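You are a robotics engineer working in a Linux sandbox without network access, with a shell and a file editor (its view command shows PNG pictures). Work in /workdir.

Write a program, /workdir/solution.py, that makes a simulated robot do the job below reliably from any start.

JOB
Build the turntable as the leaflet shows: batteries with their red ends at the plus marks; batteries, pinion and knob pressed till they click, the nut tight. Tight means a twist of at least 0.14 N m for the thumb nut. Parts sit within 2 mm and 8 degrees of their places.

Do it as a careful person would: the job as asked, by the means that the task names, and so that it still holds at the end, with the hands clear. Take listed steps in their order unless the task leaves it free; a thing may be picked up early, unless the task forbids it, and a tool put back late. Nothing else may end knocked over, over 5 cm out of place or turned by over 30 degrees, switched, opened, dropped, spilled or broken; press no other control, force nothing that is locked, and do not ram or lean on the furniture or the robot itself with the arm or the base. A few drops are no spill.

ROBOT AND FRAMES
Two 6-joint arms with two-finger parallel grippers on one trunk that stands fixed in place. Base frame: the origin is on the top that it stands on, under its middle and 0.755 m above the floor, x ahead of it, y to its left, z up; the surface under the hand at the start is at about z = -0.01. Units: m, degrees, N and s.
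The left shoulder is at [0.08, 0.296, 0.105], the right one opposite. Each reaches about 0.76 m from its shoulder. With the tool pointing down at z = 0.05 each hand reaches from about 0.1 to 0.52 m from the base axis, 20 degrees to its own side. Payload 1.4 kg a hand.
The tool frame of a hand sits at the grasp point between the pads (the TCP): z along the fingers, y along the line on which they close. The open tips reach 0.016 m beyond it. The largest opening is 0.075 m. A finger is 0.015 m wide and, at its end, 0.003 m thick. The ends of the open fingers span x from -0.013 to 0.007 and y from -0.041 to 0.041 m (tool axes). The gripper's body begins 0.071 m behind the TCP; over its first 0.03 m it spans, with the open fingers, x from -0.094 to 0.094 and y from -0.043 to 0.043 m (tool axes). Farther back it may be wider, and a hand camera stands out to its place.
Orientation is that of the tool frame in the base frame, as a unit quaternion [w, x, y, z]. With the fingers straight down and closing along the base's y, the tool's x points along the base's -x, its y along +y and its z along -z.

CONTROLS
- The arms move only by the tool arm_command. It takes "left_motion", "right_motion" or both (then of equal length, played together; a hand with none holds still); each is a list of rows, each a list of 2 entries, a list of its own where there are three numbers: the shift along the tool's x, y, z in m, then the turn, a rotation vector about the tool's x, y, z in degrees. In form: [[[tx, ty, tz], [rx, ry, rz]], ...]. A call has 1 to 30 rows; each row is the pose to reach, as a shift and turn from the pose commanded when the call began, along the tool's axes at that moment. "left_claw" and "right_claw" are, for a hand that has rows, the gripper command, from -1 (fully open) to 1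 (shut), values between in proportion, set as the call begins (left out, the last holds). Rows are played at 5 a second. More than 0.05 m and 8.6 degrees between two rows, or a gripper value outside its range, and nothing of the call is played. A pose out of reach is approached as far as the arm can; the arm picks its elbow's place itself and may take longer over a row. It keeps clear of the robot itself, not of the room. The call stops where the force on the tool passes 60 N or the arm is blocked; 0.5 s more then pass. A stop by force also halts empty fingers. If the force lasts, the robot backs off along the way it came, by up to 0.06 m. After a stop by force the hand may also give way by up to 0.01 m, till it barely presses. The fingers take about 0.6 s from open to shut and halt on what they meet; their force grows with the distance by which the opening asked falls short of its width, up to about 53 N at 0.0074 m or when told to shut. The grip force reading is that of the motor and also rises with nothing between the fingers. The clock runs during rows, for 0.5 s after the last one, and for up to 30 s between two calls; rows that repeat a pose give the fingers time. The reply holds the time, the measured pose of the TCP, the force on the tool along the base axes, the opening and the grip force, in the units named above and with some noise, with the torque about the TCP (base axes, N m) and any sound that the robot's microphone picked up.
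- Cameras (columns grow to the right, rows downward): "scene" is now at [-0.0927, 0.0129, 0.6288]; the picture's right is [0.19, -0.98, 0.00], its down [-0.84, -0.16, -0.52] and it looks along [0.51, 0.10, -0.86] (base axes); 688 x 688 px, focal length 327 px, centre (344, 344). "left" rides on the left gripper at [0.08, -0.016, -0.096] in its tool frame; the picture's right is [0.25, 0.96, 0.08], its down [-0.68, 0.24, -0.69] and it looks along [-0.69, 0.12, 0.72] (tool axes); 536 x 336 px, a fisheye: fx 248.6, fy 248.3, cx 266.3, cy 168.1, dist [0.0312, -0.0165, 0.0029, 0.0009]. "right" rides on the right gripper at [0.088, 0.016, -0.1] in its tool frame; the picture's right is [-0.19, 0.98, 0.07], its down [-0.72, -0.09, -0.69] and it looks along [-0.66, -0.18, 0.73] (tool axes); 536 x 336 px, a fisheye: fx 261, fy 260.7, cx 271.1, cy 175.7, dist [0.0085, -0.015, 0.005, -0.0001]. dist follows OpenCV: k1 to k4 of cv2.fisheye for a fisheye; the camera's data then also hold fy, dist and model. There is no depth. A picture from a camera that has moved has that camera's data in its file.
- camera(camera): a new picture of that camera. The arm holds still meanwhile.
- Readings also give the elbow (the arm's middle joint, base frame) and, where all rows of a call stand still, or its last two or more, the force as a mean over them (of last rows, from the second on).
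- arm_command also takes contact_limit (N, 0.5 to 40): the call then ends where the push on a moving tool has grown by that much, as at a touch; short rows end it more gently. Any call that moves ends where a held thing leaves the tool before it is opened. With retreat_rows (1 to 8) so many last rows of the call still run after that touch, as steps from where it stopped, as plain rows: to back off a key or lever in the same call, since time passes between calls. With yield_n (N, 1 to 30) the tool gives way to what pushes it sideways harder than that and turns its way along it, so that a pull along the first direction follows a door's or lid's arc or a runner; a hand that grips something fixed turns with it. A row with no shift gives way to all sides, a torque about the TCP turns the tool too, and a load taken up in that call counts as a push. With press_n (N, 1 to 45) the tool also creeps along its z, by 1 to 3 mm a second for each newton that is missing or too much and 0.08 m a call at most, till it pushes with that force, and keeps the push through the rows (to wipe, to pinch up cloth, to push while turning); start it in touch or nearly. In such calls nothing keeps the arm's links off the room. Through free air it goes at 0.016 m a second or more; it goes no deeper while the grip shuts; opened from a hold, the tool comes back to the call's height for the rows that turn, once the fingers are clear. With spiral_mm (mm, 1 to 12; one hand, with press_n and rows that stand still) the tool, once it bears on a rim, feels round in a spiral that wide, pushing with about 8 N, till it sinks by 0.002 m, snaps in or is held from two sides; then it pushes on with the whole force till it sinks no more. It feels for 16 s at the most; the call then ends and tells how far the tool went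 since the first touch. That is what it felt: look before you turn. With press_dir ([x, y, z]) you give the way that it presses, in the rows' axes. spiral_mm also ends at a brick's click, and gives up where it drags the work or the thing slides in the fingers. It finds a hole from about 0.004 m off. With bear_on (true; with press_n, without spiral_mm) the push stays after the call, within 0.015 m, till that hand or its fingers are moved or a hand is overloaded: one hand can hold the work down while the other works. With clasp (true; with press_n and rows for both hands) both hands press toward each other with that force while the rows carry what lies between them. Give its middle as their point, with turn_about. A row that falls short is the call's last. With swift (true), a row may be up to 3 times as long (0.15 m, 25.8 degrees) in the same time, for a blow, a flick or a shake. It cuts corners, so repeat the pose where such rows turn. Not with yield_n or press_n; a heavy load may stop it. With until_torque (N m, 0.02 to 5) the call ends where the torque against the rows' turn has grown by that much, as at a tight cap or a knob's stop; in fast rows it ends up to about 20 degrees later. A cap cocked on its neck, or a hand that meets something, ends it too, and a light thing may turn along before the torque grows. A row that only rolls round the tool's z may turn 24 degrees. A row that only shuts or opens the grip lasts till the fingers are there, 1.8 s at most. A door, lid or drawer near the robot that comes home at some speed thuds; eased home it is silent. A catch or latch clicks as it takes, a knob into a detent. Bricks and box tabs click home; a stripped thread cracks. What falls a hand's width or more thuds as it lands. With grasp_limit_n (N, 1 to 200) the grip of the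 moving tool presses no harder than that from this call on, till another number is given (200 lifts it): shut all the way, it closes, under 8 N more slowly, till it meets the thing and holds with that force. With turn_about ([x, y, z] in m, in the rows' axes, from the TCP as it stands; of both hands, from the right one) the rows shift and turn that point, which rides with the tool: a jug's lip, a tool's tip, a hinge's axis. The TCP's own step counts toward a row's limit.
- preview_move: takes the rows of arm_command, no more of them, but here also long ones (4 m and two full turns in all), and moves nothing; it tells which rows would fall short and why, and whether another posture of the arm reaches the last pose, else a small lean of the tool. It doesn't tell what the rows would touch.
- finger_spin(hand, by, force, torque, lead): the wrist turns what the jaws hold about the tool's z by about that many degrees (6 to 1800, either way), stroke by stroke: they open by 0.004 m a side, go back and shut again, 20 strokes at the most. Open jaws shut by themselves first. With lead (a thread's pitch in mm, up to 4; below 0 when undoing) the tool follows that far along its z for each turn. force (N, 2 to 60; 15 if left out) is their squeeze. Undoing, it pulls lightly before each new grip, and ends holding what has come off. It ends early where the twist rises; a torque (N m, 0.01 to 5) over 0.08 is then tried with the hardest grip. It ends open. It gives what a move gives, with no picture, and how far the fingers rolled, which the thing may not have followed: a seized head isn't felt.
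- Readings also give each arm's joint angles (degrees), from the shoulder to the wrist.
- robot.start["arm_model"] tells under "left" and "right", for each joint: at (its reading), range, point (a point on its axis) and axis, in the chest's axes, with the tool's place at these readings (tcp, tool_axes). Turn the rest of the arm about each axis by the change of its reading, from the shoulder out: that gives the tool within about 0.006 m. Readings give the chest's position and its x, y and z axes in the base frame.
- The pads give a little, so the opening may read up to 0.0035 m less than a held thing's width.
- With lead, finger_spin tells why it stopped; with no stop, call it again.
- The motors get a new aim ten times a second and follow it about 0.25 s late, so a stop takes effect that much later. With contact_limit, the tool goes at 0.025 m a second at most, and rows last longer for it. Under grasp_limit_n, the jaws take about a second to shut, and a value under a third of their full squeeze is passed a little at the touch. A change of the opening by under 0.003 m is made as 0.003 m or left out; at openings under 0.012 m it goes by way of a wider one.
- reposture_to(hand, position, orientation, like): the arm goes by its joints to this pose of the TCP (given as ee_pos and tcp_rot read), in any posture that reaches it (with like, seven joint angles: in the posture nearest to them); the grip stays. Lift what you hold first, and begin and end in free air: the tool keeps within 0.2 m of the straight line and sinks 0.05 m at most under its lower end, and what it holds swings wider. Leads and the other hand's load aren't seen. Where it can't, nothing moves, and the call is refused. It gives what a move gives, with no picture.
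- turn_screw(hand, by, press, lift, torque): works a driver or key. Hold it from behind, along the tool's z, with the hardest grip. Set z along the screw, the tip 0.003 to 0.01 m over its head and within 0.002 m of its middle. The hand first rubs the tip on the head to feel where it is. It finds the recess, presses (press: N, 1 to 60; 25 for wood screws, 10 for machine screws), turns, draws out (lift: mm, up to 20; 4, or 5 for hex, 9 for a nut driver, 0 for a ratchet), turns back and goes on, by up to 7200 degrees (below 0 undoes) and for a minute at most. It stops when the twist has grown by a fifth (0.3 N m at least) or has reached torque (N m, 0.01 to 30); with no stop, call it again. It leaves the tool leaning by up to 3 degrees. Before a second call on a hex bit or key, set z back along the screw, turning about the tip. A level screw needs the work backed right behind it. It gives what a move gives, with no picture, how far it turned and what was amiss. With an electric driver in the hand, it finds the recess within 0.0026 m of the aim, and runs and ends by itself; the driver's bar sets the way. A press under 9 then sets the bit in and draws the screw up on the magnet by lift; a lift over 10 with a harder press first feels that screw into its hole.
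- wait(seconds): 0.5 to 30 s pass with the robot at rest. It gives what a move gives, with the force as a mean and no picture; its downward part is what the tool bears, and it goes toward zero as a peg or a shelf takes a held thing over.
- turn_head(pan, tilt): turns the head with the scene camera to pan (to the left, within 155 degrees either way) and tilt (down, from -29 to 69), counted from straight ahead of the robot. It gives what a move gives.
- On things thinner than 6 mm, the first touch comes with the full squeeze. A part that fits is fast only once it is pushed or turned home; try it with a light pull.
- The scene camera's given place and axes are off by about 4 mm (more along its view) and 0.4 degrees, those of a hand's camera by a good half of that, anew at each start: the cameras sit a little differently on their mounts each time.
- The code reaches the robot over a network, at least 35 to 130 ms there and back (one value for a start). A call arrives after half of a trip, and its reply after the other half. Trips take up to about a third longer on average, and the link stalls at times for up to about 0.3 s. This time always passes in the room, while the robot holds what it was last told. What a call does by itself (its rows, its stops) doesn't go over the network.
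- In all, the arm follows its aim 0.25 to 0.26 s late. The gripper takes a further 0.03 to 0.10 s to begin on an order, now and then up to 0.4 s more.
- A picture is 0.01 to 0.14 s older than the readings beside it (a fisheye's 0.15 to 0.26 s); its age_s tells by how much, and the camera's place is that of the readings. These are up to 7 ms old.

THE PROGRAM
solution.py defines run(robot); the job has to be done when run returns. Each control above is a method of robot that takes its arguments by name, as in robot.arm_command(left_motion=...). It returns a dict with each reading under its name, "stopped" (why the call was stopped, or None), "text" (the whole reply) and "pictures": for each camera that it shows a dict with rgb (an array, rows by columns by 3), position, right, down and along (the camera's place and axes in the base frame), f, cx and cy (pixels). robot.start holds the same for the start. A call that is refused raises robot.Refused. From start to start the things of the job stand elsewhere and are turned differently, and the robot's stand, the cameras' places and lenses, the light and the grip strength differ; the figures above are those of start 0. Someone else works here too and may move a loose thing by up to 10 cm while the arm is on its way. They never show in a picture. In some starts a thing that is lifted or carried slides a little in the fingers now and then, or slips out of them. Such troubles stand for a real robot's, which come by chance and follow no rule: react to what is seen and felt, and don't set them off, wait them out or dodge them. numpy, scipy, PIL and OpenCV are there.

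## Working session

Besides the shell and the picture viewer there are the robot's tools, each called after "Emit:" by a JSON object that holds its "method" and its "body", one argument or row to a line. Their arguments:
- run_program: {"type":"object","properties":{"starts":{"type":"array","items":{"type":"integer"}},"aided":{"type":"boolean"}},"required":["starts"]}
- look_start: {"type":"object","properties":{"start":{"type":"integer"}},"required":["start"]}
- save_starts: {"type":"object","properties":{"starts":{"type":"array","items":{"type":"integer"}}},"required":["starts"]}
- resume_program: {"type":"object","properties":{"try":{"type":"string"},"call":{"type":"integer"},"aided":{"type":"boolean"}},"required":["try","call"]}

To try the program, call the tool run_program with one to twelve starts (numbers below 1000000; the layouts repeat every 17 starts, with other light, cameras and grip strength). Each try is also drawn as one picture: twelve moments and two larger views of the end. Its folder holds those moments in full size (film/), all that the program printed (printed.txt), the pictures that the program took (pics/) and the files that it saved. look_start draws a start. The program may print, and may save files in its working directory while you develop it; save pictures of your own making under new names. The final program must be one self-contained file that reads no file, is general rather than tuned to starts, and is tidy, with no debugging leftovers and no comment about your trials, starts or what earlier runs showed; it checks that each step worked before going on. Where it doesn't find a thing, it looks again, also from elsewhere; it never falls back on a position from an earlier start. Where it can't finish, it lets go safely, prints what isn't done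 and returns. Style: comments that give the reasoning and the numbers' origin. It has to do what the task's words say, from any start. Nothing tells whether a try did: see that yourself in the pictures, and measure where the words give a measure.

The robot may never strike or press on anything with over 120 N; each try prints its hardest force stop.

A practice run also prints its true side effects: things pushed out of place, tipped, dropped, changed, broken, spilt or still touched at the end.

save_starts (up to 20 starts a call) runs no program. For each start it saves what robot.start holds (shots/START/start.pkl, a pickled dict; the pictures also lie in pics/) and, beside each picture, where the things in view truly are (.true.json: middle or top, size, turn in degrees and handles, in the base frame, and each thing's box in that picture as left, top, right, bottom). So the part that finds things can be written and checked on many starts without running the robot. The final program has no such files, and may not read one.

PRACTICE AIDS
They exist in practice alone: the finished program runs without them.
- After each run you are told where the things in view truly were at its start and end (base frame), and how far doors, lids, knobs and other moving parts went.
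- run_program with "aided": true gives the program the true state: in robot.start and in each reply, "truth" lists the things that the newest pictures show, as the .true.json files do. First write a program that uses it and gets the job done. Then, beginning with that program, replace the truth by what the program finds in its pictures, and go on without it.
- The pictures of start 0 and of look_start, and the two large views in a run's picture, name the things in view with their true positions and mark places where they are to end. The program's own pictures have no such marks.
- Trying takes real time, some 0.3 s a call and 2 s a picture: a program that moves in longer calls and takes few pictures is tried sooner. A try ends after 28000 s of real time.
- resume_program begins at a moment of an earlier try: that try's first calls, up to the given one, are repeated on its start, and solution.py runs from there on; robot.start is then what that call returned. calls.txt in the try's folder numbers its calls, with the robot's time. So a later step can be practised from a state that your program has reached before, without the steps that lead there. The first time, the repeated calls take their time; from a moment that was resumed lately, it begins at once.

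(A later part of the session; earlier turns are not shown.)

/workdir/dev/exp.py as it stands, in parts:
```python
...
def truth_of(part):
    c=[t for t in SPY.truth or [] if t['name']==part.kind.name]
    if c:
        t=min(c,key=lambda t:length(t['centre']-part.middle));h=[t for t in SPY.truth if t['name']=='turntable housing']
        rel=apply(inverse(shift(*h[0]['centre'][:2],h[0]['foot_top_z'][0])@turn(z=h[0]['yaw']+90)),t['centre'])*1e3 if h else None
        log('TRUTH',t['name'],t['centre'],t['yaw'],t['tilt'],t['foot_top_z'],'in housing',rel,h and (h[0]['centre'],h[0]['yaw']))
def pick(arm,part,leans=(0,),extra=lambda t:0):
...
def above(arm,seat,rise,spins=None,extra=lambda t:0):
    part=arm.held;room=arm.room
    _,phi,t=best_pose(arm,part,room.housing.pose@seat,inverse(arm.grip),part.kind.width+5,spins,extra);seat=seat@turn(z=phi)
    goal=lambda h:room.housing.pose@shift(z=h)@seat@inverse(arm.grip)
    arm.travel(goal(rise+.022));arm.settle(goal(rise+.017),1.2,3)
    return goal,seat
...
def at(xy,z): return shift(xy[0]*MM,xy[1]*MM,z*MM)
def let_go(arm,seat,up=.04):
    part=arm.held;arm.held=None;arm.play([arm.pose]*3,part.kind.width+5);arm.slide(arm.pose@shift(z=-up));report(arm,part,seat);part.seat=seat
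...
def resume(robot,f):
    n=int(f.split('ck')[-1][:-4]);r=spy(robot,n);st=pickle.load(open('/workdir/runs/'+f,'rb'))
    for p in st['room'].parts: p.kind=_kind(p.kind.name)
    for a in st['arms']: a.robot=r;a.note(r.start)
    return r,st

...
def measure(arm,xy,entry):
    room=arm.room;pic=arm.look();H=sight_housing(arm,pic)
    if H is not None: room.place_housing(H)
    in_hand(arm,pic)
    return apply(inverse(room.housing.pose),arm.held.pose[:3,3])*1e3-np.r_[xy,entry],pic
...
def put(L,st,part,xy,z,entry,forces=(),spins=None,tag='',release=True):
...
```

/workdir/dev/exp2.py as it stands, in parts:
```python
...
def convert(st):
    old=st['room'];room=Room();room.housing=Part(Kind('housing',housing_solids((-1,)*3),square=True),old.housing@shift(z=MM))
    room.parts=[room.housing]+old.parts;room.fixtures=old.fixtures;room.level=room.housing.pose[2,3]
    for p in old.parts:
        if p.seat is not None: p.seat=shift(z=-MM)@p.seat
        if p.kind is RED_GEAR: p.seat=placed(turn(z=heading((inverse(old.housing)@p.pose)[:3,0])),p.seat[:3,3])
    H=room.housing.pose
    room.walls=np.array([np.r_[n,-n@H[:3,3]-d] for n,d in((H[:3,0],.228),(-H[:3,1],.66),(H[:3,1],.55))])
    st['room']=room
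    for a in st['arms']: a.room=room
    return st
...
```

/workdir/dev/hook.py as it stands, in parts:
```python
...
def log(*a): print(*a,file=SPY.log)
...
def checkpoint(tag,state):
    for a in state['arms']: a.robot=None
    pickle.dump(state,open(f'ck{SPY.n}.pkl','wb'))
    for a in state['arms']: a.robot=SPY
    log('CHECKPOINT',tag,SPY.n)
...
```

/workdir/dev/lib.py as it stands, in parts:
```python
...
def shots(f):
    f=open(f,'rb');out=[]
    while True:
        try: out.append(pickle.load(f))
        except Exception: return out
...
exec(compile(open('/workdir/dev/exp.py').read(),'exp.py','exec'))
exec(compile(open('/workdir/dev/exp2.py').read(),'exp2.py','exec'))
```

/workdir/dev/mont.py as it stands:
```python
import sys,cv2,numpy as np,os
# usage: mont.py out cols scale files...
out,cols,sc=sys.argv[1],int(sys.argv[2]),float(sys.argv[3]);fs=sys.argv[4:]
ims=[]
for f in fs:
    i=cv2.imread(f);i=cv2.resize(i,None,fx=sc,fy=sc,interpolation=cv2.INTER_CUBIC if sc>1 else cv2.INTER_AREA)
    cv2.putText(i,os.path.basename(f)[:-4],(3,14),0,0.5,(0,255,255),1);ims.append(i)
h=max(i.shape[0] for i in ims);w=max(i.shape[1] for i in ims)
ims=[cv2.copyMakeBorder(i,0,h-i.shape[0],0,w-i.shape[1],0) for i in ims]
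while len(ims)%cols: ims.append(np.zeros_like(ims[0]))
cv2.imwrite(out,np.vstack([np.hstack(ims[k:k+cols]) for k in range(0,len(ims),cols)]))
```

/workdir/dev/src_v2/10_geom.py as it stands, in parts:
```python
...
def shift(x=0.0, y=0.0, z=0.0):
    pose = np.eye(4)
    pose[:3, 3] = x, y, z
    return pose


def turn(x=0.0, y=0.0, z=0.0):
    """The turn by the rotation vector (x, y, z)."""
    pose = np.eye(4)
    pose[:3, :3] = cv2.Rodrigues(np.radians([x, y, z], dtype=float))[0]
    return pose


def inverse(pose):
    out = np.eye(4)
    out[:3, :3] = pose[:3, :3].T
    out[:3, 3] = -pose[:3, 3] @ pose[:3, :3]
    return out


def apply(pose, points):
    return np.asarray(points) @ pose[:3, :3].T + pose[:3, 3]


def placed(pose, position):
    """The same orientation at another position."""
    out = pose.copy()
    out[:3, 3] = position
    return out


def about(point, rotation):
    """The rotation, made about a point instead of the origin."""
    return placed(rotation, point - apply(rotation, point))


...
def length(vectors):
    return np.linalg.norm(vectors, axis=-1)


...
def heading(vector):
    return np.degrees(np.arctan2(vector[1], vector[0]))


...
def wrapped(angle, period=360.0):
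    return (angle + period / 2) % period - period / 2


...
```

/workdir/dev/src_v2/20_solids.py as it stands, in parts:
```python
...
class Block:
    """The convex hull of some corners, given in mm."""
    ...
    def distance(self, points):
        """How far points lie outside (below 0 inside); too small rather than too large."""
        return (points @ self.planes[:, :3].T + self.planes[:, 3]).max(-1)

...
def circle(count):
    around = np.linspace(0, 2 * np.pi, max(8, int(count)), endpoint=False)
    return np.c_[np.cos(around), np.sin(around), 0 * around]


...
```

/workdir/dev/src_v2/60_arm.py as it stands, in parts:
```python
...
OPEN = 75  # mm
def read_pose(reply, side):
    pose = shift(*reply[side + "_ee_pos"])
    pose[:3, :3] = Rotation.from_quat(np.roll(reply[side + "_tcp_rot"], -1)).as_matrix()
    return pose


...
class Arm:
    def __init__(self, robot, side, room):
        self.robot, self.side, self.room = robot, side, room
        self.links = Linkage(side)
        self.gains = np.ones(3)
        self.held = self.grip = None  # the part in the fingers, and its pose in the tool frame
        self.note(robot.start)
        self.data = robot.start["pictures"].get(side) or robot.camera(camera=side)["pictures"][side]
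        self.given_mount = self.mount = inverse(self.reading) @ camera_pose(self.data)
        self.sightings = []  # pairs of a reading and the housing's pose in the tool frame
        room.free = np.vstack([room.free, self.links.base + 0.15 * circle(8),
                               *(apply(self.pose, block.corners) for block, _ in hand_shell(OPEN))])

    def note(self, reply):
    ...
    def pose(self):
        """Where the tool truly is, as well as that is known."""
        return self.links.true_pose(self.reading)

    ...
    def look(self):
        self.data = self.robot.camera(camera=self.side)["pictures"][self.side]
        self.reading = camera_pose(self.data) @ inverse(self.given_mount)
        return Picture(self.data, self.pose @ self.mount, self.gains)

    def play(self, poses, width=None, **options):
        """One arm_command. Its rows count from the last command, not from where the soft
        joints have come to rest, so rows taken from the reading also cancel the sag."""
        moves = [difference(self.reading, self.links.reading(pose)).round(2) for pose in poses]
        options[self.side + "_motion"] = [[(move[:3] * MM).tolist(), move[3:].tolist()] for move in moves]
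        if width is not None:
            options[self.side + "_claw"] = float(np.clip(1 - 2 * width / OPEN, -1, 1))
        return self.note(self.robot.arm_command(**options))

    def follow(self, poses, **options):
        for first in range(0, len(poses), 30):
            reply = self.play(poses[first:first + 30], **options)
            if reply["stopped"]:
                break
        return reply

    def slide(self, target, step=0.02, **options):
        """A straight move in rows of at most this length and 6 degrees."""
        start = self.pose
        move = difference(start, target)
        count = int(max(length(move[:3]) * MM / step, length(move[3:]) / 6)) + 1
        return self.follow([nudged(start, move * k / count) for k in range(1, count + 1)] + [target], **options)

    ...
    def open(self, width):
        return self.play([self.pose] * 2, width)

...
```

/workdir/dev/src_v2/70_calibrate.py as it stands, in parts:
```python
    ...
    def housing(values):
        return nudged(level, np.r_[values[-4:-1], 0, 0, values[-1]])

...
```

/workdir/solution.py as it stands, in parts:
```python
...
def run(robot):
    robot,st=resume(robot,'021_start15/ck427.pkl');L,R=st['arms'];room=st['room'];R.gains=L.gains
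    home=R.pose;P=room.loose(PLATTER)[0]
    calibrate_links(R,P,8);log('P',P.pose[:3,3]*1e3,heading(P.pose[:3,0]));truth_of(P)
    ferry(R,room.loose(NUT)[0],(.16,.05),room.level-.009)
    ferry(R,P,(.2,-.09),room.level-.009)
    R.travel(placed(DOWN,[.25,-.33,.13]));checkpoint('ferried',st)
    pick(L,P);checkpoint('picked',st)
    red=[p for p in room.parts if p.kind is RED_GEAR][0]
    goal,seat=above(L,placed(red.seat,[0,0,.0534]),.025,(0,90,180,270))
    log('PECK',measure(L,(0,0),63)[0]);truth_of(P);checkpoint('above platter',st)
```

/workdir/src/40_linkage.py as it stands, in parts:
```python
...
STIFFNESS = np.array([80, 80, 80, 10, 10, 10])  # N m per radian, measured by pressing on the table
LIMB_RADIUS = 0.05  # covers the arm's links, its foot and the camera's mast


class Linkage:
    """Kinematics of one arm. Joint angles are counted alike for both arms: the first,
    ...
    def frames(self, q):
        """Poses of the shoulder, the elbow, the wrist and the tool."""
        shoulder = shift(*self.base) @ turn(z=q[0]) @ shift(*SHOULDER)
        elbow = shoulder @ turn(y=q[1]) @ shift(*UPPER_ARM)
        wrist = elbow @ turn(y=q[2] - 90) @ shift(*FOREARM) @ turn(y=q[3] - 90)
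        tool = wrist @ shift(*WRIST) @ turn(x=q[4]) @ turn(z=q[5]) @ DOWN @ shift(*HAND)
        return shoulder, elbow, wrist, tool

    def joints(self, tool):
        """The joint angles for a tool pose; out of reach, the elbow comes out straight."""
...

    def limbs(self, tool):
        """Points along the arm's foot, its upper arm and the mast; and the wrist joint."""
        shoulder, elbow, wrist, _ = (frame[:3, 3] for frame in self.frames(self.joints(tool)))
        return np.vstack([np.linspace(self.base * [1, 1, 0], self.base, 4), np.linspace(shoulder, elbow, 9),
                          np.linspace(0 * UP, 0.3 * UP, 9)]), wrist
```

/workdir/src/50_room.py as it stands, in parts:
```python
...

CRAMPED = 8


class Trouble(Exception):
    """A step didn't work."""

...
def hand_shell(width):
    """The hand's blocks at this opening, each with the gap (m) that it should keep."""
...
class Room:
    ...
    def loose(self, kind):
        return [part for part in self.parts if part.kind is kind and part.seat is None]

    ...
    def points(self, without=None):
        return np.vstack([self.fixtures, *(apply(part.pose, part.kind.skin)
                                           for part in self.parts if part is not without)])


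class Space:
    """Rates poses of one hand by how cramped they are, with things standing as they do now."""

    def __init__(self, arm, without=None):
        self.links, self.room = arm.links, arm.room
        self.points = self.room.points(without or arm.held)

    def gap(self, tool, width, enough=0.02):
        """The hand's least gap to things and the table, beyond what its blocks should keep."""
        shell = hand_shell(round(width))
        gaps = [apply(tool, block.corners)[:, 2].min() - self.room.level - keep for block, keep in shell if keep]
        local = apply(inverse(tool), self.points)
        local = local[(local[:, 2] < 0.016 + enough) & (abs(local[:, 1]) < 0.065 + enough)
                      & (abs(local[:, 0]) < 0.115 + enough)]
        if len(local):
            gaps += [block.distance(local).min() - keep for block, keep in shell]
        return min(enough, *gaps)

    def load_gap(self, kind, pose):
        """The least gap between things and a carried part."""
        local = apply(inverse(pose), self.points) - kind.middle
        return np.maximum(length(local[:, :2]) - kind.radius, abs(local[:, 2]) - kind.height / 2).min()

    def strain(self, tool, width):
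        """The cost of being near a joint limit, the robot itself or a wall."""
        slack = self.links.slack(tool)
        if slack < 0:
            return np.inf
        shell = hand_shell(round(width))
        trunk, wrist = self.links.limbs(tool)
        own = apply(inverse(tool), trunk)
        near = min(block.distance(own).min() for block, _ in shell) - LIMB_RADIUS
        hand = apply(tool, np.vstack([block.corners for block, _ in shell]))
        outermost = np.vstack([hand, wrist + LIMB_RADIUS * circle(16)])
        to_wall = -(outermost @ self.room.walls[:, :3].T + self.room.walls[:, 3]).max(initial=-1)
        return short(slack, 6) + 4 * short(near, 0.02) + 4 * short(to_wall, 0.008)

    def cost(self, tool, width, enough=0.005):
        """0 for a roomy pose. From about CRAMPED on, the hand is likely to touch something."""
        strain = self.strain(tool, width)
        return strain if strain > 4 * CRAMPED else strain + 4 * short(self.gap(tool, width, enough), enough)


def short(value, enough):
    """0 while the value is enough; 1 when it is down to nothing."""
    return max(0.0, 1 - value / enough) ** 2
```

View /tmp/m.png

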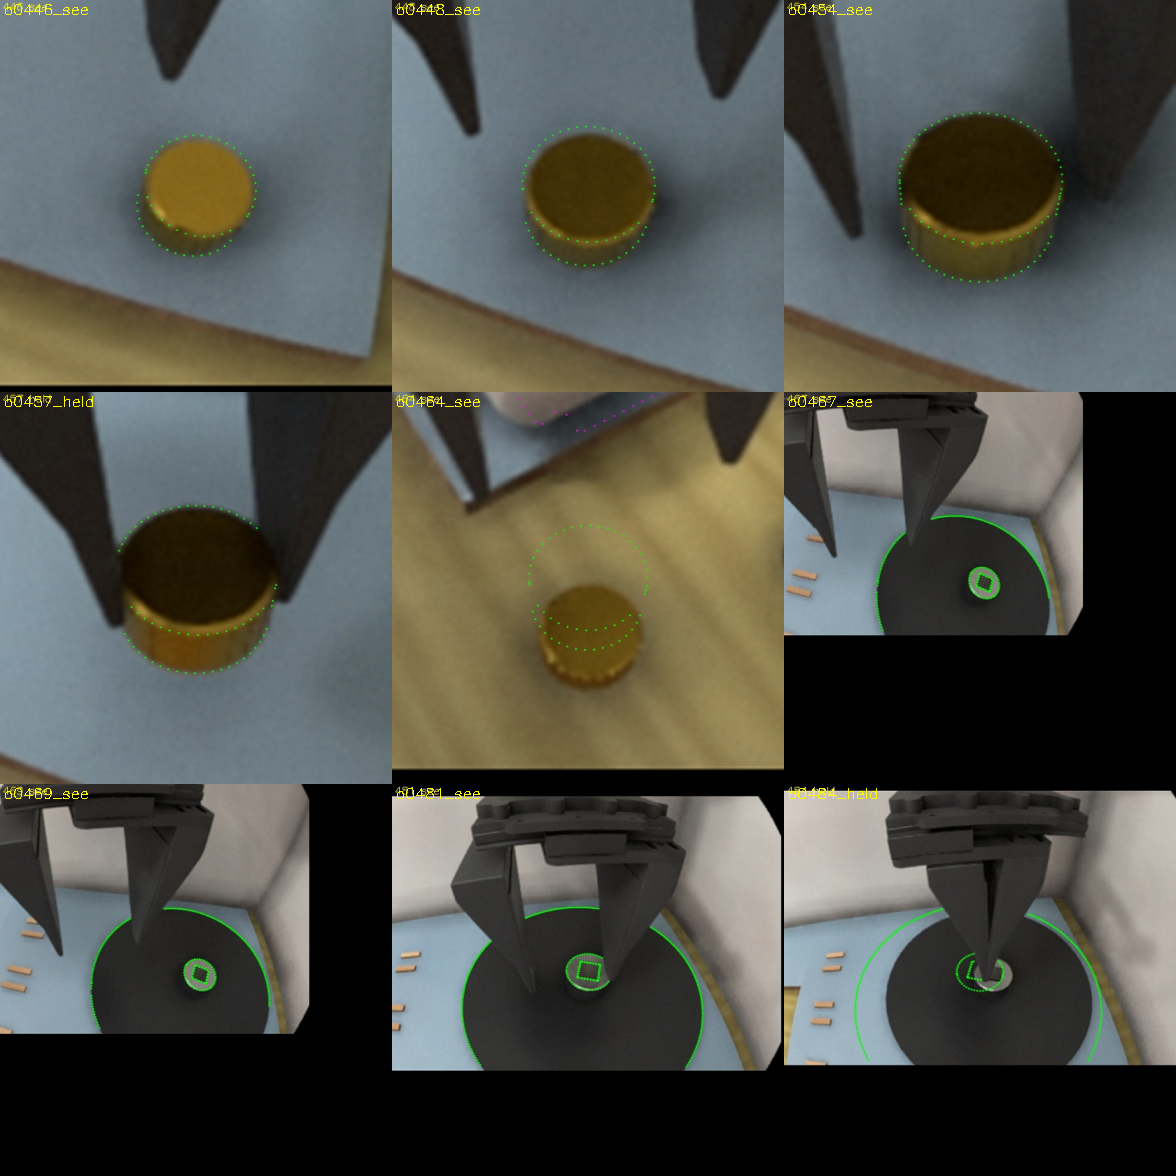

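```bash
cd /workdir; dev/l 250 | grep "^  #" | head -12; ls runs/022_start15/film; python - <<'E'
import sys;sys.path.insert(0,'dev')
from lib import *
Lk=Linkage('right')
for s in shots('runs/022_start15/shots.pk'):
    if s['cam']=='right':
        r=read_pose(s['read'],'right');fr=Lk.frames(Lk.joints(r));print(s['n'],r[:3,3]*1e3,'wrist',fr[2][:3,3]*1e3,'elbow',fr[1][:3,3]*1e3,bool(s['read']['stopped']))
print([t for t in s['truth'] if 'board' in t['name']])
E
```

```text
  #428 t517.5 r 8 [ 37.7  39.8 -34.5]  -> [ 358.2 -258.5  156.7] F [1.1, -0.3, -0.4] w 75.0 0.0  
  #430 t521.0 r 13 [-48.   33.   57.8]  -> [ 432.9 -248.8  121.1] F [-1.5, -1.2, -0.9] w 75.0 0.1  
  #432 t523.8 r 10 [  94.9 -157.3  -40.3]  -> [ 290.5 -130.5  117.9] F [0.9, 0.9, 0.8] w 75.0 0.0  
  #434 t525.9 r 6 [ 15.3 -73.1 -18. ]  -> [ 222.  -161.4  119.7] F [2.0, 1.8, 1.4] w 75.0 0.1  the right forearm leant on something, up to 20 N
  #436 t528.0 r 6 [-71.7   8.3   1.9]  -> [ 263.7 -200.9  163. ] F [0.2, 1.5, -0.5] w 75.0 0.1  the right forearm leant on something, up to 14 N
  #438 t530.5 r 8 [-102.6  -33.7   73.5]  -> [ 340.6 -296.6  125.8] F [-0.5, -0.1, 0.3] w 75.0 0.1  
  #440 t533.2 r 9 [-65.7  -6.9  64. ]  -> [ 406.6 -314.5  136.2] F [-0.5, -0.4, 0.5] w 75.0 0.0 stopped in row 9 (right hand): the arm was blocked (forearm on something outside); the commanded pose is now the measured one the right forearm leant on s
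  #442 t538.0 r 19 [-17.5  53.5  -8.4]  -> [ 423.1 -264.3  156.8] F [-2.6, -1.6, -0.6] w 75.0 0.0  hardest press of base, trunk or arm so far: 61 N | stops so far: 1
  #444 t541.6 r 12 [-15.  231.4  53.8]  -> [ 199.6 -310.3   91.5] F [0.5, 0.9, 0.5] w 75.0 0.1  hardest press of base, trunk or arm so far: 61 N | stops so far: 1
  #445 t542.8 r 2 [0. 0. 0.] {'claw': -0.12} -> [ 199.4 -310.2   91.8] F [0.6, -0.1, 0.2] w 42.0 0.0  hardest press of base, trunk or arm so far: 61 N | stops so far: 1
  #447 t544.4 r 4 [  3.3 -42.7  26.7]  -> [ 220.9 -348.2   68. ] F [-1.1, 0.5, 0.6] w 42.0 0.1  hardest press of base, trunk or arm so far: 61 N | stops so far: 1
  #449 t545.7 r 3 [ 0.9  0.4 24.8]  -> [ 220.3 -351.    42.8] F [0.5, 1.1, 0.0] w 42.0 0.0  hardest press of base, trunk or arm so far: 61 N | stops so far: 1
00_188s.png
01_210s.png
02_236s.png
03_265s.png
04_295s.png
05_328s.png
06_384s.png
07_426s.png
08_474s.png
09_528s.png
10_587s.png
11_637s.png
429 [ 358.2 -258.5  156.7] wrist [ 320.74 -256.97  398.4 ] elbow [  73.57 -297.76  368.93] False
431 [ 432.9 -248.8  121.1] wrist [ 430.86 -230.83  365.9 ] elbow [ 183.6  -276.95  346.9 ] False
433 [ 290.5 -130.5  117.9] wrist [249.81 -83.86 352.31] elbow [  83.71 -273.    368.52] False
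435 [ 222.  -161.4  119.7] wrist [ 130.31 -175.6   342.08] elbow [   6.24 -395.11  335.2 ] False
437 [ 263.7 -200.9  163. ] wrist [ 173.   -247.88  386.41] elbow [ -49.87 -350.68  328.2 ] False
439 [ 340.6 -296.6  125.8] wrist [ 215.72 -319.54  332.94] elbow [ -34.38 -288.16  342.58] False
441 [ 406.6 -314.5  136.2] wrist [ 456.43 -364.24  368.45] elbow [ 209.81 -324.27  333.77] True
443 [ 423.1 -264.3  156.8] wrist [ 397.62 -178.1   377.33] elbow [ 161.39 -263.39  353.97] False
446 [ 199.4 -310.2   91.8] wrist [ 231.23 -280.38  331.78] elbow [ -18.74 -309.02  349.63] False
448 [ 220.9 -348.2   68. ] wrist [ 251.25 -317.15  307.92] elbow [   5.03 -295.07  358.07] False
454 [ 220.7 -348.8   25.7] wrist [ 251.41 -319.57  265.9 ] elbow [  19.36 -295.84  361.89] False
457 [ 219.  -349.5   63.5] wrist [ 250.5  -319.95  303.55] elbow [   5.59 -294.3   358.21] False
464 [166.   51.8 115.4] wrist [175.13  88.94 356.6 ] elbow [ 103.87 -151.79  332.13] False
467 [ 403.1 -176.3   97.6] wrist [ 435.36 -156.64  338.81] elbow [ 199.75 -246.63  335.  ] False
469 [ 402.2 -188.    94.7] wrist [ 436.39 -168.94  335.7 ] elbow [ 198.18 -251.89  336.82] True
481 [ 408.2 -269.1   51.8] wrist [ 446.36 -263.15  292.92] elbow [ 199.67 -286.68  340.  ] True
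484 [ 398.3 -269.8   82. ] wrist [ 448.91 -262.51  320.78] elbow [ 198.61 -286.64  340.53] False
500 [200.6 -95.5  81.1] wrist [220.24 -63.24 322.37] elbow [  81.23 -268.63  368.39] False
[]
```

View /workdir/runs/022_start15/film.png

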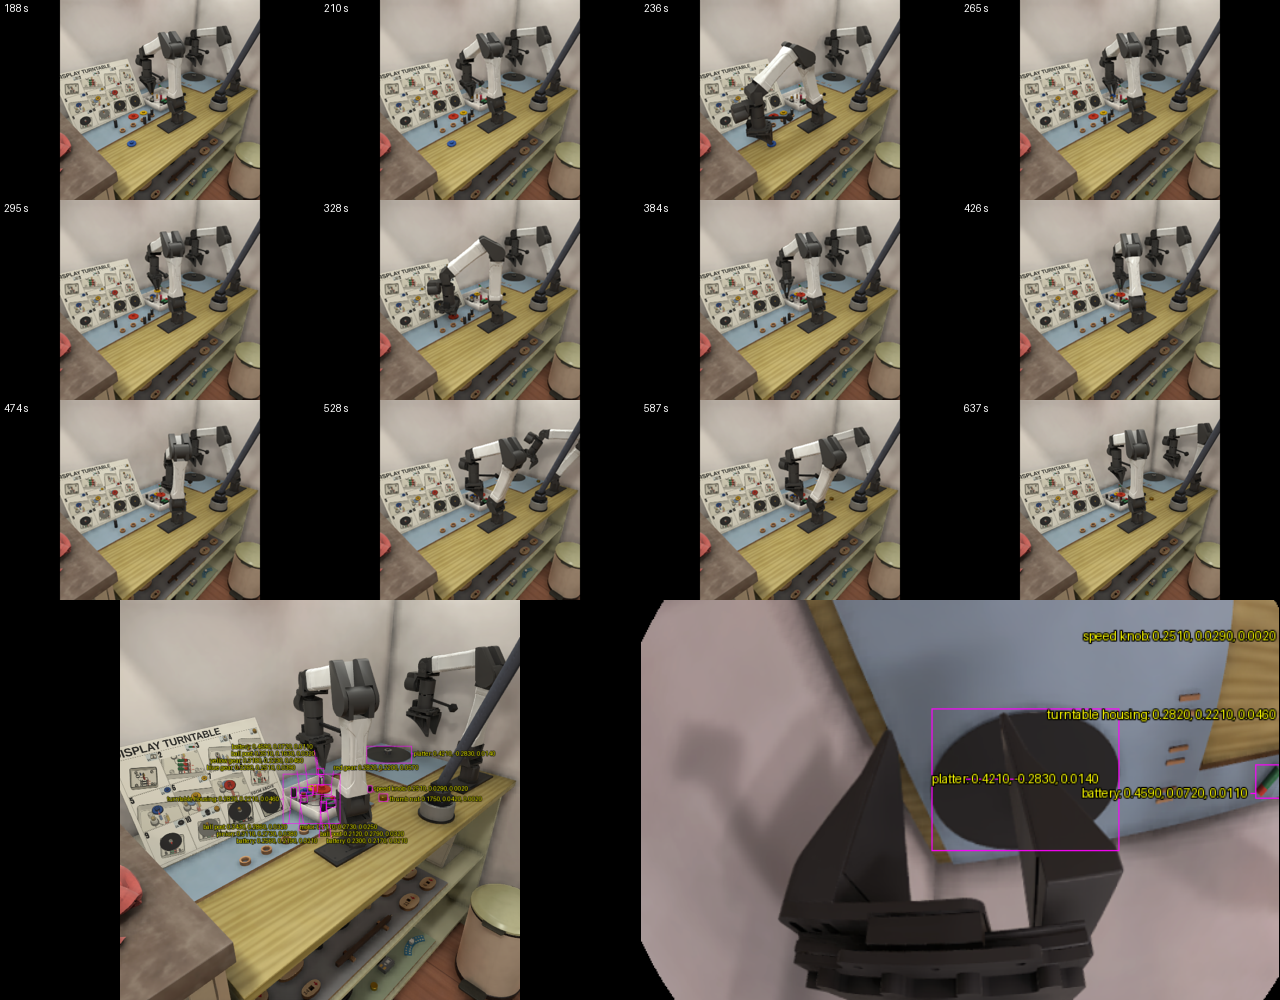

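```bash
cd /workdir; grep -c "blocked" runs/*/log.txt | grep -v ":0"; grep -h "leant" runs/01*/log.txt | head -4 | cut -c1-200; python - <<'E'
import sys;sys.path.insert(0,'dev')
from lib import *
Lk=Linkage('left')
for f in sorted(glob.glob('runs/0[01]*/shots.pk')):
  for s in shots(f):
    if s['cam']=='left' and s['read'].get('stopped') and 'blocked' in s['read']['stopped']:
        r=read_pose(s['read'],'left');fr=Lk.frames(Lk.joints(r));print(f,s['n'],r[:3,3]*1e3,'wrist',fr[2][:3,3]*1e3,'elbow',fr[1][:3,3]*1e3,Lk.joints(r))
d=pickle.load(open('shots/15/start.pkl','rb'));print(d['arm_model']['right'],d['right_ee_pos'])
for st in(0,1,3,4,5,6,7,9,11,12,13,14,15):
    d=pickle.load(open(f'shots/{st}/start.pkl','rb'));T={}
    for f in glob.glob(f'shots/{st}/pics/*.true.json'):
        for t in json.load(open(f))['things']: T[t['name']]=t
    r=read_pose(d,'right');L=Linkage('right');w=L.frames(L.joints(r))[2][:3,3]
    print(st,'wrist',w*1e3,[(k[:14],T[k]['centre'][:2],T[k]['yaw']) for k in('blue backdrop board','turntable housing','platter') if k in T])
E
```

```text
runs/006_start3/log.txt:2
runs/010_start15/log.txt:25
runs/022_start15/log.txt:13
  #25 t41.7 l 15 [-129.8 -144.6  177. ] {'claw': 1.0} -> [358.8 160.1  99.3] F [1.2, -0.4, 0.2] w 0.0 41.9 stopped in row 15 (left hand): the arm was blocked (forearm on something outside); the comman
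  #26 t42.7 l 2 [ 0.  0. 26.]  -> [364.2 157.2  74.4] F [0.9, 0.0, 1.0] w 0.0 41.3  the left forearm leant on something, up to 5 N | hardest press of base, trunk or arm so far: 42 N | stops so far: 1
  #44 t63.2 l 5 [-70.   19.   16.9]  -> [341.8 172.1  65. ] F [1.1, -1.2, 1.6] w 0.0 41.2 stopped in row 5 (left hand): the arm was blocked (forearm on something outside); the commanded pose is now th
  #45 t65.2 l 6 [-96.8   5.8  20.9]  -> [338.8 174.4  65.4] F [8.5, -4.0, -0.1] w 0.0 41.7 stopped in row 6 (left hand): the arm was blocked (forearm on something outside); the commanded pose is now t
{'at': [0.44, 25.88, 0.0, 73.74, 81.8, 89.73, 0.39], 'range': [[-148.0, 173.0], [-88.0, 118.0], [0.0, 0.0], [2.0, 175.0], [-88.0, 88.0], [2.0, 178.0], [-118.0, 118.0]], 'point': [[0.06, -0.3, -0.0409], [0.08, -0.2998, 0.0], [0.08, -0.2998, 0.0], [0.1952, -0.2989, 0.2376], [0.4468, -0.297, 0.2557], [0.4845, -0.2968, 0.1808], [0.4441, -0.2969, 0.1465]], 'axis': [[0.0, 0.0, 1.0], [-0.0076, 1.0, 0.0], [0.0, 0.0, 0.0], [-0.0076, 1.0, 0.0], [-0.0076, 1.0, 0.0], [-0.9997, -0.0076, 0.0248], [-0.0248, 0.0046, -0.9997]], 'slides': [False, False, False, False, False, False, False], 'tcp': [0.3969, -0.2963, 0.0166], 'tool_axes': [[-0.9997, -0.0009, 0.0248], [-0.0007, 1.0, 0.0046], [-0.0248, 0.0046, -0.9997]]} [0.3969, -0.2962, 0.1215]
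0 wrist [ 447.29 -297.44  366.37] [('turntable hous', [0.283, 0.191], -85.0), ('platter', [0.436, -0.319], 137.0)]
1 wrist [ 447.4  -297.64  360.37] [('turntable hous', [0.33, 0.136], -90.0), ('platter', [0.431, -0.347], 42.0)]
3 wrist [ 436.82 -221.06  360.58] [('turntable hous', [0.313, 0.152], -91.0), ('platter', [0.43, -0.371], -149.0)]
4 wrist [ 352.29 -297.65  364.37] [('platter', [0.395, -0.33], -42.0)]
5 wrist [ 352.29 -297.78  365.17] [('turntable hous', [0.307, 0.143], -94.0), ('platter', [0.41, -0.394], 140.0)]
6 wrist [ 446.7  -297.44  360.27] [('blue backdrop ', [0.363, 0.152], -89.0), ('turntable hous', [0.312, 0.193], -89.0), ('platter', [0.448, -0.3], 122.0)]
7 wrist [ 447.27 -296.9   360.07] [('platter', [0.413, -0.301], 82.0)]
9 wrist [ 447.28 -297.64  360.77] [('platter', [0.43, -0.292], 24.0)]
11 wrist [ 352.01 -297.51  364.86] [('turntable hous', [0.298, 0.167], -92.0), ('platter', [0.421, -0.343], 143.0)]
12 wrist [ 352.67 -297.72  364.67] [('platter', [0.334, -0.337], -12.0)]
13 wrist [ 437.08 -220.8   360.87] [('turntable hous', [0.341, 0.149], -96.0), ('platter', [0.369, -0.355], 26.0)]
14 wrist [ 352.49 -297.46  365.27] [('blue backdrop ', [0.348, 0.154], -94.0), ('platter', [0.377, -0.33], -20.0)]
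15 wrist [ 446.65 -297.18  360.57] [('platter', [0.421, -0.283], 73.0)]
```

View /workdir/runs/022_start15/film/10_587s.png

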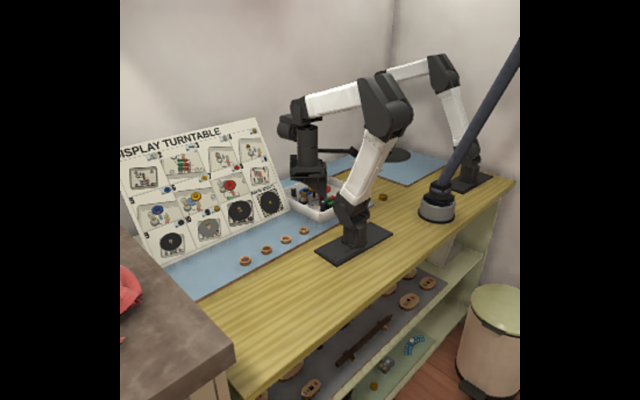

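```bash
cd /workdir
python - <<'E'
p='/workdir/src/40_linkage.py';s=open(p).read()
s=s.replace("LIMB_RADIUS = 0.05  # covers the arm's links, its foot and the camera's mast\n","")
s=s[:s.index("\n    def limbs")]
open(p,'w').write(s)
p='/workdir/src/50_room.py';s=open(p).read()
a=s.index("class Space:");b=s.index("def short(")
s=s[:a]+'''class Space:
    """Rates poses of one hand by how cramped they are, with things standing as they do now."""

    def __init__(self, arm, without=None):
        self.links, self.room = arm.links, arm.room
        self.points = self.room.points(without or arm.held)
        self.tall = self.points[self.points[:, 2] > 0.06]

    def gap(self, tool, width, enough=0.02):
        """The hand's least gap to things and the table, beyond what its blocks should keep."""
        shell = hand_shell(round(width))
        gaps = [apply(tool, block.corners)[:, 2].min() - self.room.level - keep for block, keep in shell if keep]
        local = apply(inverse(tool), self.points)
        local = local[(local[:, 2] < 0.016 + enough) & (abs(local[:, 1]) < 0.065 + enough)
                      & (abs(local[:, 0]) < 0.115 + enough)]
        return min(gaps + [block.distance(local).min(initial=enough + keep) - keep for block, keep in shell])

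    def load_gap(self, kind, pose):
        """The least gap between things and a carried part."""
        local = apply(inverse(pose), self.points) - kind.middle
        gaps = np.maximum(length(local[:, :2]) - kind.radius, abs(local[:, 2]) - kind.height / 2)
        return min(gaps.min(), self.wall_gap(apply(pose, kind.skin)))

    def wall_gap(self, points):
        return -(points @ self.room.walls[:, :3].T + self.room.walls[:, 3]).max(initial=-1)

    def cost(self, tool, width, enough=0.005):
        """0 for a roomy pose. From about CRAMPED on, the arm is likely to touch something."""
        slack = self.links.slack(tool)
        if slack < 0:
            return np.inf
        shoulder, elbow, wrist, _ = self.links.frames(self.links.joints(tool))
        blocks = [block for block, _ in hand_shell(round(width))]
        # The arm's foot, its upper arm and the camera's mast are up to 0.05 m in radius.
        trunk = np.vstack([np.linspace(self.links.base * [1, 1, 0], self.links.base, 4),
                           np.linspace(shoulder[:3, 3], elbow[:3, 3], 9), np.linspace(0 * UP, 0.3 * UP, 9)])
        to_trunk = min(block.distance(apply(inverse(tool), trunk)).min() for block in blocks) - 0.05
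        outermost = np.vstack([apply(tool, np.vstack([block.corners for block in blocks])),
                               apply(wrist, WRIST_MOTOR.corners), elbow[:3, 3] + ELBOW_RADIUS * circle(16)])
        to_room = WRIST_MOTOR.distance(apply(inverse(wrist), self.tall)).min(initial=self.wall_gap(outermost))
        cost = short(slack, 6) + 4 * short(to_trunk, 0.02) + 2 * CRAMPED * short(to_room, 0.012 + enough)
        return cost if cost > 4 * CRAMPED else cost + 4 * short(self.gap(tool, width, enough), enough)


'''+s[b:]
s=s.replace("CRAMPED = 8\n",'''CRAMPED = 8
ELBOW_RADIUS = 0.06
# The fifth joint's motor stands far out from the wrist, on the side away from the shoulder.
WRIST_MOTOR = Block([(x, 32 * y, 32 * z - 74) for x in (0, 100) for y, z, _ in circle(12)], BLACK)
''')
open(p,'w').write(s)
p='/workdir/src/60_arm.py';s=open(p).read()
s=s.replace('''        self.sightings = []  # pairs of a reading and the housing's pose in the tool frame
        room.free = np.vstack([room.free, self.links.base + 0.15 * circle(8),
                               *(apply(self.pose, block.corners) for block, _ in hand_shell(OPEN))])
''','')
s=s.replace('''        return self.note(self.robot.arm_command(**options))
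''','''        reply = self.note(self.robot.arm_command(**options))
        if reply["stopped"] or "out of reach" in reply["text"]:
            raise Trouble(reply["stopped"] or "a pose was out of reach")
        return reply
''')
s=s.replace('''            reply = self.play(poses[first:first + 30], **options)
            if reply["stopped"]:
                break
        return reply
''','''            self.play(poses[first:first + 30], **options)
''')
open(p,'w').write(s)
p='/workdir/dev/exp2.py';s=open(p).read()
s=s.replace("H=room.housing.pose\n","H=shift(.334,.18,0)@turn(z=4)\n").replace(".228),(-H[:3,1],.66),(H[:3,1],.55)",".177),(-H[:3,1],.595),(H[:3,1],.595)")
open(p,'w').write(s)
E
sed -i "s/^    calibrate_links(R/    L.travel(placed(turn(z=30)@DOWN,[.22,.39,.14]));R.slide(shift(-.08)@R.pose)\n    calibrate_links(R/" solution.py
```

```text
(no output)
```

Emit:
{"method": "resume_program", "body": {
  "try": "021_start15",
  "call": 427,
  "aided": true
}}

```text
start 15: the program ran to its end; ended at 635 s after 87 calls; force stops 0; side effects: spin plate is still touched; picture: runs/023_start15/film.png
truly, at the start (base frame, m): motor middle [0.298, 0.035, 0.01], turned 68.0 degrees; blue gear middle [0.072, 0.583, 0.001], turned -70.0 degrees; yellow gear middle [0.236, 0.394, 0.01], turned 74.0 degrees; red gear middle [0.243, 0.458, 0.012], turned 129.0 degrees; ball post middle [0.182, 0.376, 0.026], turned 33.0 degrees; ball post middle [0.16, 0.412, 0.026], turned 126.0 degrees; ball post middle [0.149, 0.451, 0.026], turned 88.0 degrees; ball post middle [0.221, 0.578, 0.026], turned 123.0 degrees; platter middle [0.421, -0.283, 0.014], turned 73.0 degrees; pinion middle [0.188, -0.034, 0.0], turned -94.0 degrees; battery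 middle [0.459, 0.073, 0.01], turned -25.0 degrees; battery middle [0.162, 0.053, 0.001], turned -78.0 degrees; battery middle [0.378, 0.009, 0.001], turned -6.0 degrees; thumb nut middle [0.22, -0.346, 0.011], turned -86.0 degrees; speed knob middle [0.251, 0.029, 0.002], turned 50.0 degrees; turntable leaflet middle [0.384, 0.547, 0.136], turned -86.0 degrees
truly, at the end (base frame, m): motor middle [0.311, 0.273, 0.025], turned 84.0 degrees; blue gear middle [0.326, 0.251, 0.039], turned -136.0 degrees; yellow gear middle [0.318, 0.223, 0.046], turned -18.0 degrees; red gear middle [0.282, 0.22, 0.057], turned -16.0 degrees; ball post middle [0.344, 0.286, 0.032], turned -116.0 degrees; ball post middle [0.212, 0.278, 0.032], turned 113.0 degrees; platter middle [0.282, 0.22, 0.108], turned -87.0 degrees; pinion middle [0.311, 0.273, 0.038], turned -26.0 degrees; battery middle [0.459, 0.073, 0.01], turned -25.0 degrees; battery middle [0.23, 0.217, 0.021], turned -88.0 degrees; battery middle [0.256, 0.219, 0.021], turned -87.0 degrees; thumb nut middle [0.173, 0.048, 0.002], turned -31.0 degrees; speed knob middle [0.251, 0.029, 0.002], turned 50.0 degrees; turntable housing middle [0.282, 0.22, 0.046], turned -87.0 degrees; blue backdrop board middle [0.334, 0.18, 0.004], turned -86.0 degrees; turntable leaflet middle [0.384, 0.547, 0.136], turned -86.0 degrees
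```

```bash
cd /workdir; dev/l 220 | grep -v "^  #\|^links\|^route" | sed 's/ (\[0.*//' | tail -n +9; dev/l 300 | grep "leant\|stopp\|reach"
```

```text
sight platter [-0.62  0.15  1.4 ] [ 0.02 -0.32 -0.31] 0.92 230
P [ 413.28 -279.42    0.84] 73.25277003869834
TRUTH platter [0.421, -0.283, 0.014] 73.0 0 [0.003, 0.025] in housing [ 112.48 -509.59   11.  ]
pose cost 13.53 100 gap 20.0 tilt 0.0 [ -9.89  -9.96 137.16  52.8    0.    23.89]
sight thumb nut [-7.21  0.59 -2.21] [ 0.05 -0.05  0.  ] 0.8 56
sight thumb nut [ 0.43 -0.7  -1.96] [0.03 0.04 0.  ] 0.97 61
sight thumb nut [-0.07  0.58  0.48] [-0.01 -0.04 -0.  ] 0.76 92
TRUTH thumb nut [0.221, -0.346, 0.011] -86.0 0 [0.003, 0.018] in housing [ -90.54 -562.03    8.  ]
sight thumb nut [-0.23 -0.67 -0.09] [-0.13  0.    0.  ] 0.95 64
grip [ 0.23 -0.6  12.84] [-0.  0. -1.]
TRUTH thumb nut [0.22, -0.347, 0.049] -87.0 0 [0.041, 0.056] in housing [ -91.59 -562.98   46.  ]
pose cost 0.0 330 gap 10.3 tilt 0.0 [73.6  33.66 86.88 59.38  0.25 -3.45]
SINK 0.025811615534559493 0.6112078437622221 [-0.1  1.  -0.3]
SINK 0.021317067828191295 0 [ 0.2 -0.4 -1. ]
SINK 0.017609795167568144 0.292727339376849 [ 0.5  0.6 -0.2]
SINK 0.014819076258029152 1.4141902280248018 [-1.9 -0.7  1.8]
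SINK 0.014617330880472755 4.788187782060963 [0.3 1.  3.4]
sight thumb nut [ 0.07 -0.68  0.27] [ 1.05  0.26 -0.  ] 0.88 59
TRUTH thumb nut [0.173, 0.048, 0.002] -31.0 0 [-0.006, 0.009] in housing [-117.85 -166.06   -1.  ]
pose cost 0.16 210 gap 20.0 tilt 0.0 [ -3.54  23.64  99.07  57.38   0.07 -73.21]
sight platter [-0.71  0.26 -0.47] [-0.05  0.11  0.06] 1.0 260
sight platter [-0.12  1.37  0.03] [-0.03  0.04  0.33] 0.98 280
sight platter [-0.59 -1.08  0.21] [-0.05  0.16  0.08] 0.88 353
TRUTH platter [0.421, -0.283, 0.014] 73.0 0 [0.003, 0.025] in housing [ 112.48 -509.59   11.  ]
sight platter [0.   0.09 0.27] [ 0.15  0.14 -0.04] 0.92 347
grip [-0.47  0.05 10.71] [ 0.  0. -1.]
TRUTH platter [0.419, -0.283, 0.048] 73.0 1 [0.034, 0.062] in housing [ 110.49 -509.48   45.  ]
pose cost 0.0 210 gap 20.0 tilt 0.0 [ 56.74  10.88 118.79  50.52   0.17   3.28]
SINK 0.02645426358546408 0 [-0.1 -0.1 -3. ]
SINK 0.02593470642293586 3.4804428374717795 [1.1 0.6 2.5]
SINK 0.025932946239261078 6.434549802555465 [1.6 0.9 4.1]
sight platter [ 1.26  0.39 -0.79] [-1.17 -0.48 -0.11] 0.97 259
TRUTH platter [0.214, -0.091, 0.014] -151.0 0 [0.003, 0.025] in housing [ -84.18 -307.01   11.  ]
CHECKPOINT ferried 496
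pose cost 0.0 80 gap 20.0 tilt 1.0 [-69.81  46.33  61.96  72.63   0.01   0.1 ]
sight platter [ 9.43 -7.25  4.07] [ 1.44 -1.04 -0.03] 1.0 269
sight platter [ 0.84  1.58 -0.03] [ 0.27  0.03 -0.73] 0.95 294
sight platter [-0.19  0.26 -0.59] [ 0.17 -0.03 -0.14] 0.91 352
TRUTH platter [0.214, -0.091, 0.014] -151.0 0 [0.003, 0.025] in housing [ -84.18 -307.01   11.  ]
sight platter [ 0.33 -0.57  0.28] [0.18 0.01 0.  ] 0.78 342
grip [ 0.31  0.11 13.6 ] [ 0. -0. -1.]
TRUTH platter [0.216, -0.093, 0.046] -151.0 0 [0.035, 0.057] in housing [ -82.29 -309.12   43.  ]
CHECKPOINT picked 510
pose cost 0.0 270 gap 9.9 tilt 0.0 [-18.11   2.61 112.49  65.25  -0.19  11.11]
sight housing [ 0.19 -0.28  0.3 ] [-0.01  0.02  0.03] 1.0 30
sight platter [-0.04  0.    0.05] [-0.01 -0.03 -0.  ] 0.7 343
grip [ 0.35  0.11 13.56] [ 0. -0. -1.]
PECK [-0.39  0.35 32.46]
TRUTH platter [0.282, 0.22, 0.108] -87.0 0 [0.096, 0.12] in housing [  0.   0. 105.]
CHECKPOINT above platter 514
```

```bash
cd /workdir; cat > solution.py <<'E'
import sys;sys.path.insert(0,'/workdir/dev')
from lib import *
def run(robot):
    robot,st=resume(robot,'023_start15/ck514.pkl');L,R=st['arms'];room=st['room'];P=L.held
    H=room.housing.pose
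    rel=lambda:apply(inverse(H),P.pose[:3,3])*1e3-np.r_[0,0,53.4]
    log('PECK yaw',heading(P.pose[:3,0]))
    L.slide(about(P.pose[:3,3],turn(z=wrapped(-16-heading(P.pose[:3,0]),90)))@L.pose)
    lag=0
    while lag<3:
        r=rel();L.play([shift(*H[:3,:3]@np.r_[-.6*r[:2],-3]*MM)@L.pose]*2);lag=max(0,lag*.7+3+rel()[2]-r[2]);log('SINK',rel(),lag,L.force,heading(P.pose[:3,0]))
    log('PECK',measure(L,(0,0),53.4)[0]);truth_of(P);checkpoint('on boss',st)
E
```

```text
(no output)
```

Emit:
{"method": "resume_program", "body": {
  "try": "023_start15",
  "call": 514,
  "aided": true
}}

```text
start 15: the program ran to its end; ended at 653 s after 19 calls; force stops 0; side effects: spin plate is still touched; picture: runs/024_start15/film.png
truly, at the start (base frame, m): motor middle [0.298, 0.035, 0.01], turned 68.0 degrees; blue gear middle [0.072, 0.583, 0.001], turned -70.0 degrees; yellow gear middle [0.236, 0.394, 0.01], turned 74.0 degrees; red gear middle [0.243, 0.458, 0.012], turned 129.0 degrees; ball post middle [0.182, 0.376, 0.026], turned 33.0 degrees; ball post middle [0.16, 0.412, 0.026], turned 126.0 degrees; ball post middle [0.149, 0.451, 0.026], turned 88.0 degrees; ball post middle [0.221, 0.578, 0.026], turned 123.0 degrees; platter middle [0.421, -0.283, 0.014], turned 73.0 degrees; pinion middle [0.188, -0.034, 0.0], turned -94.0 degrees; battery middle [0.459, 0.073, 0.01], turned -25.0 degrees; battery middle [0.162, 0.053, 0.001], turned -78.0 degrees; battery middle [0.378, 0.009, 0.001], turned -6.0 degrees; thumb nut middle [0.22, -0.346, 0.011], turned -86.0 degrees; speed knob middle [0.251, 0.029, 0.002], turned 50.0 degrees; turntable leaflet middle [0.384, 0.547, 0.136], turned -86.0 degrees
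truly, at the end (base frame, m): motor middle [0.311, 0.273, 0.025], turned 84.0 degrees; red gear middle [0.281, 0.22, 0.056], turned -16.0 degrees; ball post middle [0.344, 0.286, 0.032], turned -116.0 degrees; ball post middle [0.212, 0.278, 0.032], turned 113.0 degrees; platter middle [0.281, 0.22, 0.066], turned -106.0 degrees; battery middle [0.459, 0.073, 0.01], turned -25.0 degrees; battery middle [0.23, 0.217, 0.021], turned -88.0 degrees; thumb nut middle [0.173, 0.048, 0.002], turned -31.0 degrees; speed knob middle [0.251, 0.029, 0.002], turned 50.0 degrees; turntable housing middle [0.282, 0.22, 0.046], turned -87.0 degrees; blue backdrop board middle [0.334, 0.18, 0.004], turned -86.0 degrees; turntable leaflet middle [0.384, 0.547, 0.136], turned -86.0 degrees; carton leaflet middle [0.255, -0.275, -0.208], turned -176.0 degrees; grey backdrop board middle [0.219, 0.308, -0.331], turned -86.0 degrees; iron foot middle [0.134, 0.303, -0.317], turned -86.0 degrees; neck piece middle [0.091, 0.185, -0.323], turned -86.0 degrees
```

```bash
cd /workdir; dev/lp; python dev/mont.py /tmp/m.png 2 1 runs/023_start15/o0514*.jpg runs/024_start15/o*.jpg
```

```text
PECK yaw -86.98708173662136
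SINK [-0.55 -0.44 41.55] 2.300825626425322 [ 0.2 -0.4 -2.8] -105.77261658035704
SINK [-1.08 -0.1  37.95] 1.0124500843599549 [ 1.3 -0.2 -2.2] -105.79953522249187
SINK [-0.53 -0.54 35.25] 1.0092217125467045 [-0.1  0.2 -2.2] -105.79908231582833
SINK [-0.22 -0.16 33.06] 1.5087208622961015 [ 0.1 -0.4 -2.6] -105.79908235832484
SINK [ 0.2  -0.28 29.76] 0.7591436037601724 [ 0.6  0.2 -2.2] -105.79884180967953
SINK [ 0.34  0.81 27.46] 1.2330315929266327 [ 0.5 -0.6 -1.4] -105.77214447796182
SINK [ 0.01  0.33 24.96] 1.3662320642986039 [ 1.3  0.4 -1.8] -105.79884184630717
SINK [ 0.04  0.22 21.67] 0.6598659481080809 [ 0.6 -0.4 -2.4] -105.79859178032368
SINK [ 0.61 -0.2  19.07] 0.8684468973243682 [-0.9 -0.1 -2.3] -105.7985919660299
SINK [ 0.89 -0.32 15.28] 0 [ 0.5  0.5 -2.1] -105.79859211194768
SINK [-0.41 -0.28 11.89] 0 [-0.3  0.  -2.7] -105.79856308162611
SINK [0.07 0.24 9.69] 0.8024537173188904 [-0.2 -0.4 -2.9] -105.79884284130445
SINK [0.09 0.03 5.9 ] 0 [ 0.1 -0.5 -3.3] -105.79859260413438
SINK [0.1  0.33 3.61] 0.7055420760723976 [ 0.  0. -3.] -105.77189542177142
SINK [-0.83  0.69  0.51] 0.4010487060275105 [ 0.3 -0.2 -3.2] -105.77214657632022
SINK [-0.42  0.16 -0.38] 2.38347855200241 [ 1.1  0.3 -2. ] -105.79859305271304
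SINK [-0.09  0.03 -0.58] 4.468467182568476 [-0.2 -0.7  0.1] -105.7983329221667
PECK [-0.77  0.07 -0.69]
TRUTH platter [0.281, 0.22, 0.066] -106.0 0 [0.055, 0.078] in housing [-1.    0.05 63.  ]
CHECKPOINT on boss 533
```

View /tmp/m.png

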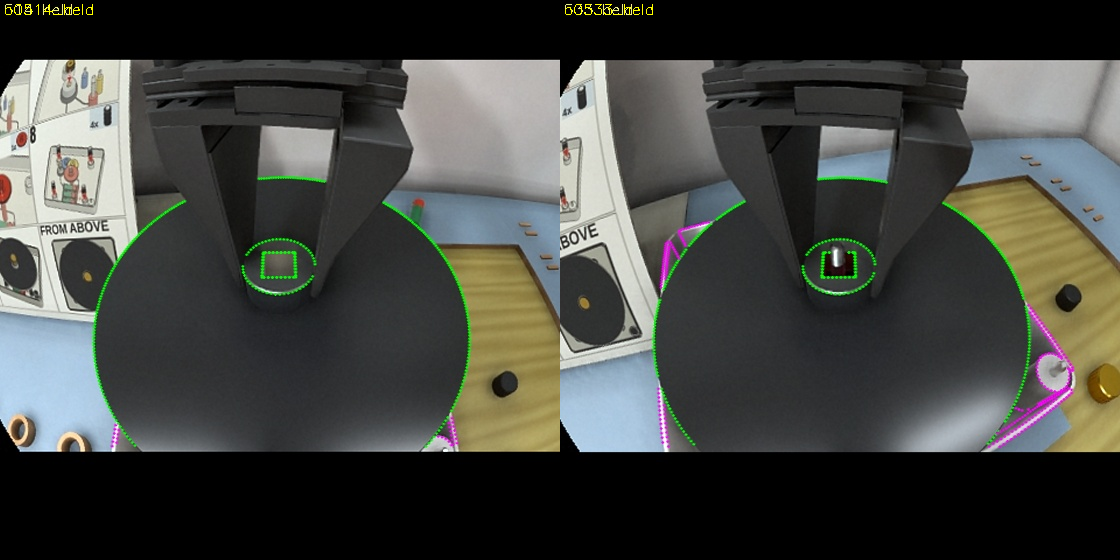

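```bash
cd /workdir; cat > solution.py <<'E'
import sys;sys.path.insert(0,'/workdir/dev')
from lib import *
def run(robot):
    robot,st=resume(robot,'024_start15/ck533.pkl');L,R=st['arms'];room=st['room'];P=L.held
    let_go(L,placed(turn(z=heading((inverse(room.housing.pose)@P.pose)[:3,0])),[0,0,.0525]),.05)
    put(L,st,room.loose(KNOB)[0],KNOB_AT,43,52,(5,10,18,28,40),tag='knob')
    N=room.loose(NUT)[0];pick(L,N);above(L,at((0,0),75),.011);checkpoint('above nut',st)
    for i in range(2):
        off,_=measure(L,(0,0),86);log('PECK',off);L.slide(shift(*room.housing.pose[:3,:3]@([0,0,8-4*i]-off)*MM)@L.pose)
    H=room.housing.pose;rel=lambda:apply(inverse(H),N.pose[:3,3])*1e3-np.r_[0,0,86];lag=0
    while lag<3:
        r=rel();L.play([shift(*H[:3,:3]@np.r_[-.6*r[:2],-2]*MM)@L.pose]*2);lag=max(0,lag*.7+2+rel()[2]-r[2]);log('SINK',rel(),lag,L.force)
    log('PECK',measure(L,(0,0),86)[0]);truth_of(N);checkpoint('on thread',st)
    d=L.note(robot.finger_spin(hand='left',by=720,lead=1.0,torque=0.18));log('PECK',d['text'].replace('\n',' | '));L.held=None;L.look();truth_of(N);log('PECK',rel())
E
```

```text
(no output)
```

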